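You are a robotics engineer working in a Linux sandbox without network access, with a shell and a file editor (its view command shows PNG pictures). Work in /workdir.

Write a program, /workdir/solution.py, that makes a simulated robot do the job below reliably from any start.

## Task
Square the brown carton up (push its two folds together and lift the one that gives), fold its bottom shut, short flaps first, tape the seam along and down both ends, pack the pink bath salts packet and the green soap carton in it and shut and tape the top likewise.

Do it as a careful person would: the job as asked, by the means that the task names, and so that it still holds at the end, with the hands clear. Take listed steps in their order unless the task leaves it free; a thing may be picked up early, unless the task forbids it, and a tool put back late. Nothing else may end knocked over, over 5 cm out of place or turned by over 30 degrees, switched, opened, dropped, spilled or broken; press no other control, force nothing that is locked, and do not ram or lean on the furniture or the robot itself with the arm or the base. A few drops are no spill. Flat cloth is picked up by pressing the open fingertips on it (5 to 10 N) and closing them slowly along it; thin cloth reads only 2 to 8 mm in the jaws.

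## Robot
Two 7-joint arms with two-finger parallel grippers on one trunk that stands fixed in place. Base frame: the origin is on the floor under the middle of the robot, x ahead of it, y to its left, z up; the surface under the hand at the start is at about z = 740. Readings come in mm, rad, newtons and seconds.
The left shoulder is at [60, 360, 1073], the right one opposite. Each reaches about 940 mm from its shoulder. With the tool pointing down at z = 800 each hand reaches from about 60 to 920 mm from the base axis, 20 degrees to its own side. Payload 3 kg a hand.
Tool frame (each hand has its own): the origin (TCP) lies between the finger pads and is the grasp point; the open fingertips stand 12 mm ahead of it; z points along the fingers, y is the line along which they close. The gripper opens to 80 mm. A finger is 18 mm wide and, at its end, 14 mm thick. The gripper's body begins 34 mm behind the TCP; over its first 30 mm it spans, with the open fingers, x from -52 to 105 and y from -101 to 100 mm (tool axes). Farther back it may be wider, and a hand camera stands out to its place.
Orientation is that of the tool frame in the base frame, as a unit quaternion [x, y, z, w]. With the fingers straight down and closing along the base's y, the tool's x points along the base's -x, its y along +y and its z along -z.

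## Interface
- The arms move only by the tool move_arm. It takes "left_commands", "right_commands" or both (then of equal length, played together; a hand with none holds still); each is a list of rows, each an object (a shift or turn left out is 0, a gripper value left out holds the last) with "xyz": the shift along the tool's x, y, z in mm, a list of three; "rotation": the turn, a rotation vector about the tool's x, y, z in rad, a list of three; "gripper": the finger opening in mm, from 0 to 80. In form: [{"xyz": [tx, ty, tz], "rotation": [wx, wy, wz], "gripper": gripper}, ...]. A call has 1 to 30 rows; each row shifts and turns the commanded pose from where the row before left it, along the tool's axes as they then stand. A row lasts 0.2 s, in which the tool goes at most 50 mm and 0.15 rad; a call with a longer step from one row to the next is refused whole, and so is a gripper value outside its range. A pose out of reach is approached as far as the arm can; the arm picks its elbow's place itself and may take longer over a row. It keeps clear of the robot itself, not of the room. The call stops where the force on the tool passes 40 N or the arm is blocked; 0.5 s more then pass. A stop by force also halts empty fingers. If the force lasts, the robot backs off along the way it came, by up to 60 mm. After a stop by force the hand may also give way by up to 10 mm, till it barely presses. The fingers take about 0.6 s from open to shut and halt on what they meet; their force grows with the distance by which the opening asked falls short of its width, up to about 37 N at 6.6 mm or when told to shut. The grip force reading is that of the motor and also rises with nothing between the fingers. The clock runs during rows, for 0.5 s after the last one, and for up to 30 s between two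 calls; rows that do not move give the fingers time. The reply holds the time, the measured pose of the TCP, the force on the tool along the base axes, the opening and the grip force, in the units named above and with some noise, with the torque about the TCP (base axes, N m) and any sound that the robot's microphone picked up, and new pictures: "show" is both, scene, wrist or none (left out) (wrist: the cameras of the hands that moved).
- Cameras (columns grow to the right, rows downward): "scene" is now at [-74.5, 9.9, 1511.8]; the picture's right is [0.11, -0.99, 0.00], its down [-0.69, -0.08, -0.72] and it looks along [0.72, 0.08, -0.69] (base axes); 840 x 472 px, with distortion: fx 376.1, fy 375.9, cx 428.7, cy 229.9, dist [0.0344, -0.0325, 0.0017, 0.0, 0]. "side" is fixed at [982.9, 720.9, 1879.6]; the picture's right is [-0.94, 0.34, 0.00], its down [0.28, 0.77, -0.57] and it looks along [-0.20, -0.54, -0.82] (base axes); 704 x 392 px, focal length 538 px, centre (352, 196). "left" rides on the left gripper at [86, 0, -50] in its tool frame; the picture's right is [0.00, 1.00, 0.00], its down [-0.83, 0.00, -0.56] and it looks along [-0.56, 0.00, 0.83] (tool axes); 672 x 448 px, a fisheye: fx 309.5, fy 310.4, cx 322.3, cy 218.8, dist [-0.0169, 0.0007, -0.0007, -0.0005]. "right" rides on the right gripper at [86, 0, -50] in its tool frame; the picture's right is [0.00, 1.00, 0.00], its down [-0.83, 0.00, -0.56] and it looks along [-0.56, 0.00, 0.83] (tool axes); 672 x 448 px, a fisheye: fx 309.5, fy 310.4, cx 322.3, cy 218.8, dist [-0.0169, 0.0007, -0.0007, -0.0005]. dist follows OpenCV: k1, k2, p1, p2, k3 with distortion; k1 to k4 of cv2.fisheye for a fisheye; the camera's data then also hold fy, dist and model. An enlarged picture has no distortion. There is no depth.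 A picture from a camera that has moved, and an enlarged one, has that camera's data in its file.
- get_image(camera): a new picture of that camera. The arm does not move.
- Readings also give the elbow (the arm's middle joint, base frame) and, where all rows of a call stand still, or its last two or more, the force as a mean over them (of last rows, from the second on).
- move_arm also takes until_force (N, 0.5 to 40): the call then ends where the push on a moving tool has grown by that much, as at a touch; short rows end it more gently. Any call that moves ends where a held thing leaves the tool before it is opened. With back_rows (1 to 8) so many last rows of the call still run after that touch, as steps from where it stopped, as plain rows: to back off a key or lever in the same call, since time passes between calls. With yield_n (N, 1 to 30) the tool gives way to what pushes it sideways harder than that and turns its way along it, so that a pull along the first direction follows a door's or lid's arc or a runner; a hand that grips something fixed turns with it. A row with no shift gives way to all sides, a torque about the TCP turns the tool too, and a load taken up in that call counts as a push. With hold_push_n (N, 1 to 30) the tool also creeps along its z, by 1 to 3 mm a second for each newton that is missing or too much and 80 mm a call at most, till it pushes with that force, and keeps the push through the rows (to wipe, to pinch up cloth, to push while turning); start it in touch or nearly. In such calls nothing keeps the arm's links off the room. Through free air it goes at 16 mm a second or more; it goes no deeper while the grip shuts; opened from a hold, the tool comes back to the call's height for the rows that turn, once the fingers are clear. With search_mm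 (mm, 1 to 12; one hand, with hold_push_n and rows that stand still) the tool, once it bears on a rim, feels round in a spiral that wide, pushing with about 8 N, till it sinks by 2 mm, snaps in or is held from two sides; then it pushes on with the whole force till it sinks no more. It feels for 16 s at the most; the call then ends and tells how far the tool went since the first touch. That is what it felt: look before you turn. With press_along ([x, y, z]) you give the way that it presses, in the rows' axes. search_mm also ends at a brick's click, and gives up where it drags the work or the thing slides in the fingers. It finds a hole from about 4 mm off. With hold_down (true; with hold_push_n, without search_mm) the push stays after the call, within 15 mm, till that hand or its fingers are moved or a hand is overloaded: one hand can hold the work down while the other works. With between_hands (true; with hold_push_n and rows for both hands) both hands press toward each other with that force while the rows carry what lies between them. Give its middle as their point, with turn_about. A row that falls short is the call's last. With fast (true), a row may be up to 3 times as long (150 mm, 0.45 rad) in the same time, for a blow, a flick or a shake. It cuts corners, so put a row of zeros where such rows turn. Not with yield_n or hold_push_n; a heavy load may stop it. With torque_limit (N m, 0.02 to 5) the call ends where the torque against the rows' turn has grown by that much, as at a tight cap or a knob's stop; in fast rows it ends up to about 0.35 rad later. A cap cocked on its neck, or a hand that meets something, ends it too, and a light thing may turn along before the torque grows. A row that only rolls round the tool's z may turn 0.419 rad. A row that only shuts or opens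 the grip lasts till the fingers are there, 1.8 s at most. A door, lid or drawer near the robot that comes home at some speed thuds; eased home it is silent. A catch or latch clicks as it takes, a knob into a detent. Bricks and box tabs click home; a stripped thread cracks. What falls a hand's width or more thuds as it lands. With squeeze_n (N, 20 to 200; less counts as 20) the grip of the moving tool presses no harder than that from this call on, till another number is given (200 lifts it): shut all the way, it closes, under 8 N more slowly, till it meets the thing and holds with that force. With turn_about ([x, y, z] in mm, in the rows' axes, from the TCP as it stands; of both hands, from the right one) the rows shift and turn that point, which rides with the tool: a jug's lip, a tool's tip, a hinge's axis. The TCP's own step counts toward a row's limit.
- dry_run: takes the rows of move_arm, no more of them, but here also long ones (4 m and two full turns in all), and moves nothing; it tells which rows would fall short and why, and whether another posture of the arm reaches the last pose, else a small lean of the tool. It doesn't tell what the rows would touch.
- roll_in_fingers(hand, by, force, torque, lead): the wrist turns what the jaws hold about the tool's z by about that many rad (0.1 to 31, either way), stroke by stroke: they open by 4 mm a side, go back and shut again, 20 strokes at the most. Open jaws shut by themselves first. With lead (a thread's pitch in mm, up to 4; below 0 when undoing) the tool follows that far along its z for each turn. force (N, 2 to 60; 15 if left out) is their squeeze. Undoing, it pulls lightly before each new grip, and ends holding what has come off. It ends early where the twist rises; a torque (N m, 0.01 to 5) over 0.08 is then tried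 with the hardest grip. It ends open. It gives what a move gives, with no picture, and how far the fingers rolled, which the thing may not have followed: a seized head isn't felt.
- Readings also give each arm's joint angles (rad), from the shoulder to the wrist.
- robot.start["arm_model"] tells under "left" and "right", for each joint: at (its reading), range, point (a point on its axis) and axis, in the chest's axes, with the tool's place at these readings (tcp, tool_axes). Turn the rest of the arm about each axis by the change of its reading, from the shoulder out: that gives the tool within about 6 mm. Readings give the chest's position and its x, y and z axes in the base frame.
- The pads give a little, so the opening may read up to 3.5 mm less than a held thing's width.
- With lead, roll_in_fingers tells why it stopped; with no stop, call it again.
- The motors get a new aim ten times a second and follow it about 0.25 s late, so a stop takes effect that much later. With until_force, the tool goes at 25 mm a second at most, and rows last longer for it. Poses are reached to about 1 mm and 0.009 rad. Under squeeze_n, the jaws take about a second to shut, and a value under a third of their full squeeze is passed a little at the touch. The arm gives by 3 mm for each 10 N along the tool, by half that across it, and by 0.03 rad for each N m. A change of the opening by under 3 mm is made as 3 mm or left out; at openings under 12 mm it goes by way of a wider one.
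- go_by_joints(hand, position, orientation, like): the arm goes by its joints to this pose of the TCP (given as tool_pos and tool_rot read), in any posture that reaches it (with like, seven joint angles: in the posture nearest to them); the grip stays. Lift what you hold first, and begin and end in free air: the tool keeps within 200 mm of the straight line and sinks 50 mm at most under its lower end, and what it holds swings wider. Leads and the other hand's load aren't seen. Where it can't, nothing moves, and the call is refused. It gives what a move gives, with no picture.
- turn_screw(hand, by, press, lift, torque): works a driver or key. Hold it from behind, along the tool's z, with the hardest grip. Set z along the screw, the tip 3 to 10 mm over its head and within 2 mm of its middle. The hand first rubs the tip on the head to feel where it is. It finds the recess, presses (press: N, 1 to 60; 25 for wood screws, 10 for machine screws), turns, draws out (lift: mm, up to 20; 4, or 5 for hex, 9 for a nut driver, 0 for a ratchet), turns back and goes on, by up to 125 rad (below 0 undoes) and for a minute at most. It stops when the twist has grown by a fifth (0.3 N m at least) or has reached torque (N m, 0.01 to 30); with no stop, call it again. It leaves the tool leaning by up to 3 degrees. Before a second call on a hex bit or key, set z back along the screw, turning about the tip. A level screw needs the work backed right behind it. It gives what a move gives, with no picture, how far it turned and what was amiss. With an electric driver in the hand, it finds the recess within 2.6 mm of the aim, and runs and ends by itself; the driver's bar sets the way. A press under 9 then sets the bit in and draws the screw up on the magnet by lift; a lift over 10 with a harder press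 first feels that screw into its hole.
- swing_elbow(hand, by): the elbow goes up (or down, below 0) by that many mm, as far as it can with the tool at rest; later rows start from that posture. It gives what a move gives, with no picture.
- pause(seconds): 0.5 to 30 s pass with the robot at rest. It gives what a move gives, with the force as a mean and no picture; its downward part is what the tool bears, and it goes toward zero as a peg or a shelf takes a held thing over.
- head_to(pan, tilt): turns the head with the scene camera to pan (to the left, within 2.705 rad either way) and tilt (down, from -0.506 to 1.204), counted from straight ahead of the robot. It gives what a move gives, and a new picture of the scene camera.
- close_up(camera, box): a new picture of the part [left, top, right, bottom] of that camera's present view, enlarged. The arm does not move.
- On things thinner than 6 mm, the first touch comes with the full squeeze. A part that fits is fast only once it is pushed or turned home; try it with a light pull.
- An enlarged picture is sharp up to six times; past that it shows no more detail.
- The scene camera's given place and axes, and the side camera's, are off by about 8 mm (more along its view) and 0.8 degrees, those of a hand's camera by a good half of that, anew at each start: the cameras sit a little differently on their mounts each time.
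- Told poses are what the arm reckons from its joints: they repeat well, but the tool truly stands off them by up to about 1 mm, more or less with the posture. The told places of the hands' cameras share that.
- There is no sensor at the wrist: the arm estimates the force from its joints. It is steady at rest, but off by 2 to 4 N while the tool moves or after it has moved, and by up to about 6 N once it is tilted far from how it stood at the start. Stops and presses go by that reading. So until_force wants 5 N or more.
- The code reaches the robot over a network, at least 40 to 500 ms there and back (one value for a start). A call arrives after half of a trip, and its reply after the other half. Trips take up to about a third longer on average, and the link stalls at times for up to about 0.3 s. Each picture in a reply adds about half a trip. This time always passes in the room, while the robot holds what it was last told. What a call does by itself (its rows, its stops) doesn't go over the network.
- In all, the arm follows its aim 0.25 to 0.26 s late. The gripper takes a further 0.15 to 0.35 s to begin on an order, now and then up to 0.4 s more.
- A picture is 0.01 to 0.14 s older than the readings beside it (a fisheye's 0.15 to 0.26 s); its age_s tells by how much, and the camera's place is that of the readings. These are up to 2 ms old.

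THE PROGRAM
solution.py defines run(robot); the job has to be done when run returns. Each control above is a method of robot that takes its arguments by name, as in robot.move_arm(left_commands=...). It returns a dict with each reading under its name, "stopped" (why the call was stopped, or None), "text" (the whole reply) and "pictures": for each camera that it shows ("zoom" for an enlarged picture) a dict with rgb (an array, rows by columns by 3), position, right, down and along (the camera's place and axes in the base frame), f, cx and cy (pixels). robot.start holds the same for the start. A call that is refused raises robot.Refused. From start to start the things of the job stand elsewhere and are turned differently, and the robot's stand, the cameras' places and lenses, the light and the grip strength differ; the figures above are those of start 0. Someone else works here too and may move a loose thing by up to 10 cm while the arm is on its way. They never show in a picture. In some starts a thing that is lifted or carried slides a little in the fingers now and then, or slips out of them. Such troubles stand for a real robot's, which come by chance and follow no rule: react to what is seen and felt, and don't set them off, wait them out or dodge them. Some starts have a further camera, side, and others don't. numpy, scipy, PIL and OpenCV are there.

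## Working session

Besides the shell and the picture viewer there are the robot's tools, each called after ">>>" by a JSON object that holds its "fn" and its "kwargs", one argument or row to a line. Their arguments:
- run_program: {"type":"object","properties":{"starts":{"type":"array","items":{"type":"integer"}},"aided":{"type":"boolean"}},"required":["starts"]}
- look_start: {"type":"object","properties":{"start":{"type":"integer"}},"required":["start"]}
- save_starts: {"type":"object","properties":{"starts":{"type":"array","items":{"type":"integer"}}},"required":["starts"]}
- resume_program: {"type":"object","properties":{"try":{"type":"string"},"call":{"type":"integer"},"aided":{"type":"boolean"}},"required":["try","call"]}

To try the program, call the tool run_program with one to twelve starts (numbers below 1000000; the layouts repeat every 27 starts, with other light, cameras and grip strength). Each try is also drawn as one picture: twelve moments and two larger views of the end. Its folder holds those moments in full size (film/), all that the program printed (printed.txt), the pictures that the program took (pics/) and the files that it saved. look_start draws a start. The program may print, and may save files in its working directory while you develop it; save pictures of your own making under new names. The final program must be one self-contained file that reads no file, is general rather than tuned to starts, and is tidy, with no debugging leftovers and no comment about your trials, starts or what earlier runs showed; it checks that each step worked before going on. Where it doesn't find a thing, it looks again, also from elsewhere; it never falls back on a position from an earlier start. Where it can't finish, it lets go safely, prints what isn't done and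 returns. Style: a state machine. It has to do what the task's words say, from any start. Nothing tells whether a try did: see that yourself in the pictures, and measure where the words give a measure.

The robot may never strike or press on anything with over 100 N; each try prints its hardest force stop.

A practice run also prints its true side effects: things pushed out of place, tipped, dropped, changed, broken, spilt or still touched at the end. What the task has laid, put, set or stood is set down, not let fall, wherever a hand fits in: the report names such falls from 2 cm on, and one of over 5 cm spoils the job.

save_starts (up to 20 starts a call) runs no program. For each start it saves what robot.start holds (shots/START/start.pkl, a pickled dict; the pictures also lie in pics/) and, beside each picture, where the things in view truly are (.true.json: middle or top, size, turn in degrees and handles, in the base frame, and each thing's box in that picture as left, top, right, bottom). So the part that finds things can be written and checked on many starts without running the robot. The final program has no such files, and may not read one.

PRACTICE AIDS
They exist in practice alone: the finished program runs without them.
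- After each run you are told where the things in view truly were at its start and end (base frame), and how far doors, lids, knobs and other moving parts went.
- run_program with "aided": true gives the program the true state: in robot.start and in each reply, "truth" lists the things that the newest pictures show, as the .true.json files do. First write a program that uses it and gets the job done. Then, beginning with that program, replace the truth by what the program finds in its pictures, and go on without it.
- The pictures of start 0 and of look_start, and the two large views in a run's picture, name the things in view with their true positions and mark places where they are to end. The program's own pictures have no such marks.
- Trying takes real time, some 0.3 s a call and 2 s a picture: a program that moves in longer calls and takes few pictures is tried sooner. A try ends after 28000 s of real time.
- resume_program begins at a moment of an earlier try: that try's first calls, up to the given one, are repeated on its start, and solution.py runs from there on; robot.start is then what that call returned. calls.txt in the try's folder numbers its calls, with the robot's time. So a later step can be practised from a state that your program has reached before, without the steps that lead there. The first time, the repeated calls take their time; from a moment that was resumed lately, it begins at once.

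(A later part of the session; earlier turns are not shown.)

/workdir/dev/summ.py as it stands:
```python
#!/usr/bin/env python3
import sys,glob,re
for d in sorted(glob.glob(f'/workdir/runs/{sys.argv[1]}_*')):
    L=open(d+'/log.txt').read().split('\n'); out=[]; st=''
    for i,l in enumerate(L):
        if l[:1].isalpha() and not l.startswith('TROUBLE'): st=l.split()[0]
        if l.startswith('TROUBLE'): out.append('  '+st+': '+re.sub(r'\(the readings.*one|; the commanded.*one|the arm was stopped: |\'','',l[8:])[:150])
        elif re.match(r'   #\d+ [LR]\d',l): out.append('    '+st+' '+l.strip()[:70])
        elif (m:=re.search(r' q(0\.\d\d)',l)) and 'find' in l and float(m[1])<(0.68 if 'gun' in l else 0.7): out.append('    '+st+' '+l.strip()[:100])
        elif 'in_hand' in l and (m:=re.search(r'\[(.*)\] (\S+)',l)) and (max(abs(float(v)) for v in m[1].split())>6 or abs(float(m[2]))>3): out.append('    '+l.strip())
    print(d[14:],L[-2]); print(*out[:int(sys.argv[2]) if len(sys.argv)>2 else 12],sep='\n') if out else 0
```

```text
truly, at the end (base frame, mm): brown carton middle [659.0, -154.0, 792.0], turned 160.0 degrees; pink bath salts packet middle [686.0, -70.0, 764.0], turned -110.0 degrees; brown carton inside top [685.0, -82.0, 748.0], turned 160.0 degrees; green soap carton middle [686.0, -69.0, 801.0], turned -110.0 degrees; red tape gun middle [642.0, -535.0, 769.0], turned 10.0 degrees
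truly, parts that move: brown carton back bottom flap turns from 90 (shut) to 0 (open) degrees: 0 at the start, 0 to 90.4 on the way, 90 at the end; brown carton right bottom flap turns from 90 (shut) to 0 (open) degrees: -0 at the start, -0 to 159.2 on the way, 89.7 at the end; brown carton back wall turns from 90 (shut) to 0 (open) degrees: 178 at the start, 45 to 178 on the way, 92.5 at the end; brown carton front bottom flap turns from 90 (shut) to 0 (open) degrees: 0 at the start, -1.7 to 90.4 on the way, 90 at the end; brown carton left bottom flap turns from 90 (shut) to 0 (open) degrees: 0 at the start, 0 to 156.4 on the way, 89.7 at the end; brown carton back top flap turns from 90 (shut) to 0 (open) degrees: 0 at the start, -54.9 to 90.4 on the way, 90.4 at the end; brown carton left wall turns from 90 (shut) to 0 (open) degrees: 2 at the start, 2 to 135 on the way, 87.5 at the end; brown carton front top flap turns from 90 (shut) to 0 (open) degrees: 0 at the start, -54 to 90.4 on the way, 90.3 at the end
clear_space: the fingers did not close on the pink packet
tape: 213 mm along the seam, 62 and 62 mm down the ends
tape_far_end: the held thing has slipped out of the fingers
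tape_far_end: the held thing has slipped out of the fingers
tape: 213 mm along the seam, 90 and 90 mm down the ends
The carton is packed, and taped at the bottom and the top.

start 37: the program ran to its end; ended at 763 s after 380 calls; force stops 0; side effects: tape gun is still touched; picture: runs/067_start37/film.png
truly, at the start (base frame, mm): brown carton middle [712.0, -150.0, 742.0], turned -74.0 degrees; pink bath salts packet middle [691.0, 49.0, 761.0], turned -5.0 degrees; brown carton inside top [669.0, -162.0, 818.0], turned -74.0 degrees; green soap carton middle [669.0, 196.0, 756.0], turned 24.0 degrees; brown carton back bottom flap middle [668.0, -319.0, 751.0], turned to 0.0 degrees (shut 90.0, open 0.0); brown carton right bottom flap middle [680.0, -347.0, 744.0], turned to -0.0 degrees (shut 90.0, open 0.0); brown carton front bottom flap middle [627.0, -175.0, 742.0], turned to 0.0 degrees (shut 90.0, open 0.0); brown carton left bottom flap middle [622.0, -145.0, 748.0], turned to 0.0 degrees (shut 90.0, open 0.0); brown carton back wall middle [753.0, -294.0, 751.0], turned to 178.0 degrees (shut 90.0, open 0.0); brown carton right wall middle [762.0, -324.0, 744.0], turned to 2.0 degrees (shut 90.0, open 0.0); brown carton left wall middle [704.0, -121.0, 748.0], turned to 2.0 degrees (shut 90.0, open 0.0)
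truly, at the end (base frame, mm): brown carton middle [658.0, -141.0, 792.0], turned 160.0 degrees; pink bath salts packet middle [685.0, -57.0, 764.0], turned 71.0 degrees; brown carton inside top [684.0, -69.0, 748.0], turned 160.0 degrees; green soap carton middle [686.0, -56.0, 801.0], turned 70.0 degrees; red tape gun middle [797.0, -483.0, 769.0], turned -1.0 degrees; brown carton left wall middle [781.0, -104.0, 792.0], turned to 87.5 degrees (shut 90.0, open 0.0); brown carton front top flap middle [667.0, -117.0, 871.0], turned to 43.9 degrees (shut 90.0, open 0.0); brown carton front bottom flap middle [671.0, -106.0, 742.0], turned to 90.0 degrees (shut 90.0, open 0.0); brown carton left top flap middle [745.0, -93.0, 838.0], turned to 91.5 degrees (shut 90.0, open 0.0); brown carton left bottom flap middle [745.0, -93.0, 745.0], turned to 89.7 degrees (shut 90.0, open 0.0); carton leaflet middle [1047.0, -159.0, 873.0], turned -80.0 degrees
truly, parts that move: brown carton back bottom flap turns from 90 (shut) to 0 (open) degrees: 0 at the start, 0 to 90.3 on the way, 90 at the end; brown carton right bottom flap turns from 90 (shut) to 0 (open) degrees: -0 at the start, -0 to 157.8 on the way, 89.7 at the end; brown carton front bottom flap turns from 90 (shut) to 0 (open) degrees: 0 at the start, -1.7 to 90.3 on the way, 90 at the end; brown carton left bottom flap turns from 90 (shut) to 0 (open) degrees: 0 at the start, 0 to 157 on the way, 89.7 at the end; brown carton back wall turns from 90 (shut) to 0 (open) degrees: 178 at the start, 45 to 178 on the way, 92.5 at the end; brown carton right wall turns from 90 (shut) to 0 (open) degrees: 2 at the start, 2 to 135 on the way, 87.5 at the end; brown carton left wall turns from 90 (shut) to 0 (open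) degrees: 2 at the start, 2 to 135 on the way, 87.5 at the end; brown carton left top flap turns from 90 (shut) to 0 (open) degrees: 0 at the start, -24.9 to 159.8 on the way, 91.5 at the end
clear_space: the held thing has slipped out of the fingers
tape_far_end: the held thing has slipped out of the fingers
tape: 213 mm along the seam, 62 and 62 mm down the ends
tape_far_end: the gun is not seen in the hand as it should be
recover: the arm was stopped: stopped in row 2 (right hand): the force on the tool changed by as much as was asked; the commanded pose now lies on the row's line, as far along as the tool got
recover: the arm was stopped: stopped in row 2 (right hand): the force on the tool changed by as much as was asked; the commanded pose now lies on the row's line, as far along as the tool got
recover: the arm was stopped: stopped in row 2 (right hand): the force on the tool changed by as much as was asked; the commanded pose now lies on the row's line, as far along as the tool got
recover: the arm was stopped: stopped in row 2 (right hand): the force on the tool changed by as much as was asked; the commanded pose now lies on the row's line, as far along as the tool got
recover: the arm was stopped: stopped in row 2 (right hand): the force on the tool changed by as much as was asked; the commanded pose now lies on the row's line, as far along as the tool got
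recover: the arm was stopped: stopped in row 2 (right hand): the force on the tool changed by as much as was asked; the commanded pose now lies on the row's line, as far along as the tool got
recover: the arm was stopped: stopped in row 2 (right hand): the force on the tool changed by as much as was asked; the commanded pose now lies on the row's line, as far along as the tool got
recover: the arm was stopped: stopped in row 2 (right hand): the force on the tool changed by as much as was asked; the commanded pose now lies on the row's line, as far along as the tool got
recover: the arm was stopped: stopped in row 2 (right hand): the force on the tool changed by as much as was asked; the commanded pose now lies on the row's line, as far along as the tool got
recover: the arm was stopped: stopped in row 2 (right hand): the force on the tool changed by as much as was asked; the commanded pose now lies on the row's line, as far along as the tool got
letting go: the arm was stopped: stopped in row 2 (right hand): the force on the tool changed by as much as was asked; the commanded pose now lies on the row's line, as far along as the tool got
Not done: shutting and taping the top, putting the tape gun back.

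start 42: the program ran to its end; ended at 778 s after 385 calls; force stops 0; side effects: none; picture: runs/067_start42/film.png
truly, at the start (base frame, mm): brown carton middle [682.0, -39.0, 742.0], turned -98.0 degrees; pink bath salts packet middle [600.0, 187.0, 761.0], turned -8.0 degrees; brown carton inside top [638.0, -33.0, 818.0], turned -98.0 degrees; green soap carton middle [515.0, 67.0, 756.0], turned -102.0 degrees; brown carton back bottom flap middle [574.0, -175.0, 751.0], turned to 0.0 degrees (shut 90.0, open 0.0); brown carton right bottom flap middle [574.0, -206.0, 744.0], turned to -0.0 degrees (shut 90.0, open 0.0); brown carton back wall middle [662.0, -188.0, 751.0], turned to 178.0 degrees (shut 90.0, open 0.0); brown carton right wall middle [658.0, -218.0, 744.0], turned to 2.0 degrees (shut 90.0, open 0.0); brown carton front bottom flap middle [594.0, -27.0, 742.0], turned to 0.0 degrees (shut 90.0, open 0.0); brown carton left bottom flap middle [602.0, 2.0, 748.0], turned to 0.0 degrees (shut 90.0, open 0.0); brown carton left wall middle [687.0, -9.0, 748.0], turned to 2.0 degrees (shut 90.0, open 0.0); brown carton back top flap middle [750.0, -200.0, 751.0], turned to 0.0 degrees (shut 90.0, open 0.0); brown carton left top flap middle [771.0, -21.0, 748.0], turned to 0.0 degrees (shut 90.0, open 0.0); brown carton right top flap middle [742.0, -229.0, 744.0], turned to -0.0 degrees (shut 90.0, open 0.0); brown carton front top flap middle [770.0, -51.0, 742.0], turned to 0.0 degrees (shut 90.0, open 0.0)
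truly, at the end (base frame, mm): brown carton middle [659.0, -144.0, 792.0], turned 160.0 degrees; pink bath salts packet middle [685.0, -61.0, 764.0], turned 70.0 degrees; brown carton inside top [685.0, -72.0, 748.0], turned 160.0 degrees; green soap carton middle [686.0, -58.0, 801.0], turned -110.0 degrees
truly, parts that move: brown carton back bottom flap turns from 90 (shut) to 0 (open) degrees: 0 at the start, 0 to 90.4 on the way, 90 at the end; brown carton right bottom flap turns from 90 (shut) to 0 (open) degrees: -0 at the start, -0 to 157 on the way, 89.7 at the end; brown carton back wall turns from 90 (shut) to 0 (open) degrees: 178 at the start, 45 to 178 on the way, 92.5 at the end; brown carton right wall turns from 90 (shut) to 0 (open) degrees: 2 at the start, 2 to 135 on the way, 87.5 at the end; brown carton front bottom flap turns from 90 (shut) to 0 (open) degrees: 0 at the start, -1.3 to 90.4 on the way, 90 at the end; brown carton left bottom flap turns from 90 (shut) to 0 (open) degrees: 0 at the start, 0 to 161.3 on the way, 89.7 at the end; brown carton left wall turns from 90 (shut) to 0 (open) degrees: 2 at the start, 2 to 135 on the way, 87.5 at the end; brown carton back top flap turns from 90 (shut) to 0 (open) degrees: 0 at the start, -54.5 to 90.4 on the way, 90.4 at the end
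clear_space: the held thing has slipped out of the fingers
take_gun: the held thing has slipped out of the fingers
tape: 213 mm along the seam, 62 and 62 mm down the ends
pack: the held thing has slipped out of the fingers
tape: 213 mm along the seam, 90 and 90 mm down the ends
The carton is packed, and taped at the bottom and the top.

start 49: the program ran to its end; ended at 935 s after 412 calls; force stops 3, the hardest at 40 N; side effects: none; picture: runs/067_start49/film.png
truly, at the start (base frame, mm): brown carton middle [634.0, -224.0, 742.0], turned -87.0 degrees; pink bath salts packet middle [833.0, 138.0, 761.0], turned 56.0 degrees; brown carton inside top [589.0, -226.0, 818.0], turned -87.0 degrees; green soap carton middle [715.0, 94.0, 756.0], turned 107.0 degrees; brown carton back wall middle [641.0, -374.0, 751.0], turned to 178.0 degrees (shut 90.0, open 0.0); brown carton back bottom flap middle [552.0, -378.0, 751.0], turned to 0.0 degrees (shut 90.0, open 0.0); brown carton back top flap middle [730.0, -370.0, 751.0], turned to 0.0 degrees (shut 90.0, open 0.0); brown carton left wall middle [632.0, -194.0, 748.0], turned to 2.0 degrees (shut 90.0, open 0.0); brown carton front bottom flap middle [545.0, -229.0, 742.0], turned to 0.0 degrees (shut 90.0, open 0.0); brown carton left bottom flap middle [547.0, -198.0, 748.0], turned to 0.0 degrees (shut 90.0, open 0.0); brown carton front top flap middle [722.0, -220.0, 742.0], turned to 0.0 degrees (shut 90.0, open 0.0); brown carton left top flap middle [717.0, -190.0, 748.0], turned to 0.0 degrees (shut 90.0, open 0.0); red tape gun middle [793.0, -624.0, 769.0], turned 10.0 degrees
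truly, at the end (base frame, mm): brown carton middle [661.0, -201.0, 792.0], turned 160.0 degrees; pink bath salts packet middle [687.0, -117.0, 764.0], turned 70.0 degrees; brown carton inside top [687.0, -129.0, 748.0], turned 160.0 degrees; green soap carton middle [687.0, -115.0, 801.0], turned -110.0 degrees
truly, parts that move: brown carton back wall turns from 90 (shut) to 0 (open) degrees: 178 at the start, 45 to 178 on the way, 92.6 at the end; brown carton back bottom flap turns from 90 (shut) to 0 (open) degrees: 0 at the start, 0 to 90.4 on the way, 90 at the end; brown carton back top flap turns from 90 (shut) to 0 (open) degrees: 0 at the start, -53.5 to 90.4 on the way, 90.4 at the end; brown carton left wall turns from 90 (shut) to 0 (open) degrees: 2 at the start, 2 to 135 on the way, 87.4 at the end; brown carton front bottom flap turns from 90 (shut) to 0 (open) degrees: 0 at the start, -2.4 to 90.4 on the way, 90 at the end; brown carton left bottom flap turns from 90 (shut) to 0 (open) degrees: 0 at the start, 0 to 160.9 on the way, 89.7 at the end; brown carton front top flap turns from 90 (shut) to 0 (open) degrees: 0 at the start, -55 to 90.4 on the way, 90.3 at the end; brown carton left top flap turns from 90 (shut) to 0 (open) degrees: 0 at the start, -26.4 to 161.6 on the way, 92.9 at the end
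square: the arm was stopped: stopped in row 5 (left hand): the force on the tool passed its limit at 40 N (the readings are from after the stop); the commanded pose is now the measured one
square: the arm was stopped: stopped in row 4 (left hand): the force on the tool passed its limit at 40 N (the readings are from after the stop); the commanded pose is now the measured one
square: the arm was stopped: stopped in row 3 (left hand): the force on the tool passed its limit at 40 N (the readings are from after the stop); the commanded pose is now the measured one
tape: 213 mm along the seam, 62 and 62 mm down the ends
tape_far_end: the gun is not seen in the hand as it should be
recover: the held thing has slipped out of the fingers
tape: 213 mm along the seam, 90 and 90 mm down the ends
The carton is packed, and taped at the bottom and the top.

start 16: the program ran to its end; ended at 922 s after 426 calls; force stops 0; side effects: none; picture: runs/067_start16/film.png
truly, at the start (base frame, mm): brown carton middle [642.0, -52.0, 742.0], turned -75.0 degrees; pink bath salts packet middle [797.0, 136.0, 761.0], turned 127.0 degrees; brown carton inside top [599.0, -64.0, 818.0], turned -75.0 degrees; green soap carton middle [593.0, 172.0, 756.0], turned 41.0 degrees; brown carton back wall middle [681.0, -197.0, 751.0], turned to 178.0 degrees (shut 90.0, open 0.0); brown carton back bottom flap middle [596.0, -220.0, 751.0], turned to 0.0 degrees (shut 90.0, open 0.0); brown carton right wall middle [689.0, -226.0, 744.0], turned to 2.0 degrees (shut 90.0, open 0.0); brown carton right bottom flap middle [607.0, -248.0, 744.0], turned to -0.0 degrees (shut 90.0, open 0.0); brown carton back top flap middle [767.0, -174.0, 751.0], turned to 0.0 degrees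 (shut 90.0, open 0.0); brown carton right top flap middle [771.0, -204.0, 744.0], turned to -0.0 degrees (shut 90.0, open 0.0); brown carton left wall middle [635.0, -23.0, 748.0], turned to 2.0 degrees (shut 90.0, open 0.0); brown carton left top flap middle [717.0, -1.0, 748.0], turned to 0.0 degrees (shut 90.0, open 0.0); brown carton front bottom flap middle [557.0, -75.0, 742.0], turned to 0.0 degrees (shut 90.0, open 0.0); brown carton left bottom flap middle [553.0, -45.0, 748.0], turned to 0.0 degrees (shut 90.0, open 0.0); brown carton front top flap middle [728.0, -29.0, 742.0], turned to 0.0 degrees (shut 90.0, open 0.0); red tape gun middle [753.0, -522.0, 769.0], turned -6.0 degrees
truly, at the end (base frame, mm): brown carton middle [658.0, -151.0, 792.0], turned 160.0 degrees; pink bath salts packet middle [685.0, -67.0, 764.0], turned -110.0 degrees; brown carton inside top [685.0, -79.0, 748.0], turned 160.0 degrees; green soap carton middle [685.0, -66.0, 801.0], turned 70.0 degrees
truly, parts that move: brown carton back wall turns from 90 (shut) to 0 (open) degrees: 178 at the start, 45 to 178 on the way, 92.5 at the end; brown carton back bottom flap turns from 90 (shut) to 0 (open) degrees: 0 at the start, 0 to 90.4 on the way, 90 at the end; brown carton right wall turns from 90 (shut) to 0 (open) degrees: 2 at the start, 2 to 135 on the way, 87.5 at the end; brown carton right bottom flap turns from 90 (shut) to 0 (open) degrees: -0 at the start, -0 to 159.6 on the way, 89.7 at the end; brown carton back top flap turns from 90 (shut) to 0 (open) degrees: 0 at the start, -55.2 to 90.4 on the way, 90.4 at the end; brown carton right top flap turns from 90 (shut) to 0 (open) degrees: -0 at the start, -25.2 to 159.4 on the way, 91.3 at the end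; brown carton left wall turns from 90 (shut) to 0 (open) degrees: 2 at the start, 2 to 135 on the way, 87.5 at the end; brown carton left top flap turns from 90 (shut) to 0 (open) degrees: 0 at the start, -25 to 158.1 on the way, 90.7 at the end
tape: 213 mm along the seam, 62 and 4 mm down the ends
tape: 213 mm along the seam, 62 and 62 mm down the ends
pack: the green packet is not held by its middle
recover: the held thing has slipped out of the fingers
tape_far_end: the gun has slid in the fingers
tape: 213 mm along the seam, 90 and 90 mm down the ends
The carton is packed, and taped at the bottom and the top.
```

```bash
cd /workdir/dev; ./summ.py 067 7 | grep -v "square #\|return_gun #.*o22"
```

```text
067_start16 END #426 t920
    #292 in_hand green [17.9  0.   0.1] -0.0 q0.43
  pack: the green packet is not held by its middle #292 [pack:1526]
    recover #293 L547,239,797 F-1,0,0 o0 stopped in row 1 (left hand): the held th
  recover: the held thing has slipped out of the fingers #293 [recover:1588, let_go:1610, raise_hands:274]
    #360 in_hand gun [ 3.1 -0.   6. ] 8.0 q0.58
  tape_far_end: the gun has slid in the fingers #360 [tape_far_end:1381]
067_start20 END #337 t783
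067_start21 END #353 t714
  pack: the fingers did not close on the green packet #241 [pack:1523, pick:1020]
067_start23 END #336 t650
    pack #204 L594,343,795 F2,2,4 o70 stopped in row 5 (left hand): the force o
  pack: stopped in row 5 (left hand): the force on the tool changed by as much as was asked; the commanded pose now lies on the rows line, as far along as the
067_start24 END #349 t676
    pack #218 L691,209,796 F0,-3,3 o70 stopped in row 5 (left hand): the force 
  pack: stopped in row 5 (left hand): the force on the tool changed by as much as was asked; the commanded pose now lies on the rows line, as far along as the
067_start25 END #337 t673
067_start26 END #356 t720
    tape_far_end #132 R667,-564,842 F1,0,-1 o0 stopped in row 4 (right hand): the held 
  tape_far_end: the held thing has slipped out of the fingers #132 [tape_far_end:1377, swing:271, go:240]
067_start31 END #355 t740
    take_gun #292 R761,-458,816 F-1,-0,1 o0 stopped in row 7 (right hand): the held
  take_gun: the held thing has slipped out of the fingers #292 [take_gun:1342, go:240]
    tape_seam #329 L745,-74,859 F-7,2,22 o40
    tape_near_end #330 R414,36,887 F-2,-4,-2 o22
067_start33 END #384 t803
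  clear_space: the fingers did not close on the pink packet #46 [clear_space:984, pick:1020]
    tape_far_end #304 R614,-465,878 F-1,-1,-0 o0 stopped in row 9 (right hand): the hel
  tape_far_end: the held thing has slipped out of the fingers #304 [tape_far_end:1377, swing:271, go:240]
    tape_far_end #321 R626,-393,916 F-1,-2,-1 o0 stopped in row 9 (right hand): the hel
  tape_far_end: the held thing has slipped out of the fingers #321 [tape_far_end:1377, swing:271, go:240]
067_start37 END #380 t763
    clear_space #46 L604,244,839 F-0,-2,-0 o43 stopped in row 9 (left hand): the held 
  clear_space: the held thing has slipped out of the fingers #46 [clear_space:985, put_aside:1041, swing:271]
    tape_far_end #145 R655,-299,978 F-3,1,1 o0 stopped in row 18 (right hand): the held
  tape_far_end: the held thing has slipped out of the fingers #145 [tape_far_end:1377, swing:271, go:240]
    take_gun #162 R676,-251,806 F-2,-1,0 o70 stopped in row 6 (right hand): the for
  tape_far_end: the gun is not seen in the hand as it should be #336 [tape_far_end:1378, w:1720, in_hand:862]
067_start42 END #385 t777
    clear_space #32 L492,175,830 F2,-2,0 o46 stopped in row 5 (left hand): the held th
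  clear_space: the held thing has slipped out of the fingers #32 [clear_space:985, put_aside:1041, swing:271]
    take_gun #143 R676,-517,816 F-0,-0,-1 o0 stopped in row 7 (right hand): the hel
  take_gun: the held thing has slipped out of the fingers #143 [take_gun:1342, go:240]
    pack #274 L491,274,962 F2,-1,0 o27 stopped in row 1 (left hand): the held t
  pack: the held thing has slipped out of the fingers #274 [pack:1532, swing:271, go:240]
067_start49 END #412 t933
  square: stopped in row 5 (left hand): the force on the tool passed its limit at 40 N  #72 [square:1100, go:243]
  square: stopped in row 4 (left hand): the force on the tool passed its limit at 40 N  #90 [square:1100, go:243]
  square: stopped in row 3 (left hand): the force on the tool passed its limit at 40 N  #108 [square:1100, go:243]
```

```bash
cd /workdir; ls; wc -l dev/*.py
```

```text
__pycache__
dev
pics
runs
shots
solution.py
start0
    12 dev/build.py
   118 dev/dbg.py
    22 dev/e1.py
    20 dev/e10.py
    18 dev/e11.py
    25 dev/e12.py
    19 dev/e13.py
     8 dev/e14.py
    12 dev/e15.py
    17 dev/e16.py
    13 dev/e17.py
     7 dev/e18.py
    11 dev/e19.py
    17 dev/e2.py
    27 dev/e20.py
    20 dev/e21.py
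    28 dev/e3.py
     9 dev/e4.py
    14 dev/e5.py
    24 dev/e6.py
    25 dev/e7.py
    24 dev/e8.py
     9 dev/e9.py
     4 dev/ed.py
    25 dev/g1.py
    24 dev/kin.py
    24 dev/lay.py
   162 dev/lib.py
    13 dev/mont.py
    13 dev/off.py
   300 dev/p1_base.py
   174 dev/p2_things.py
   240 dev/p3_sight.py
   181 dev/p3a_fit.py
   748 dev/p4_job.py
    50 dev/sim.py
     9 dev/sq.py
    11 dev/summ.py
    15 dev/t1.py
    10 dev/t2.py
     5 dev/t3.py
    37 dev/truth_sight.py
    32 dev/vt.py
    17 dev/x1.py
    12 dev/x2.py
    19 dev/x3.py
     8 dev/x4.py
    50 dev/x5.py
    14 dev/x6.py
    16 dev/x7.py
     9 dev/x8.py
  2721 total
```

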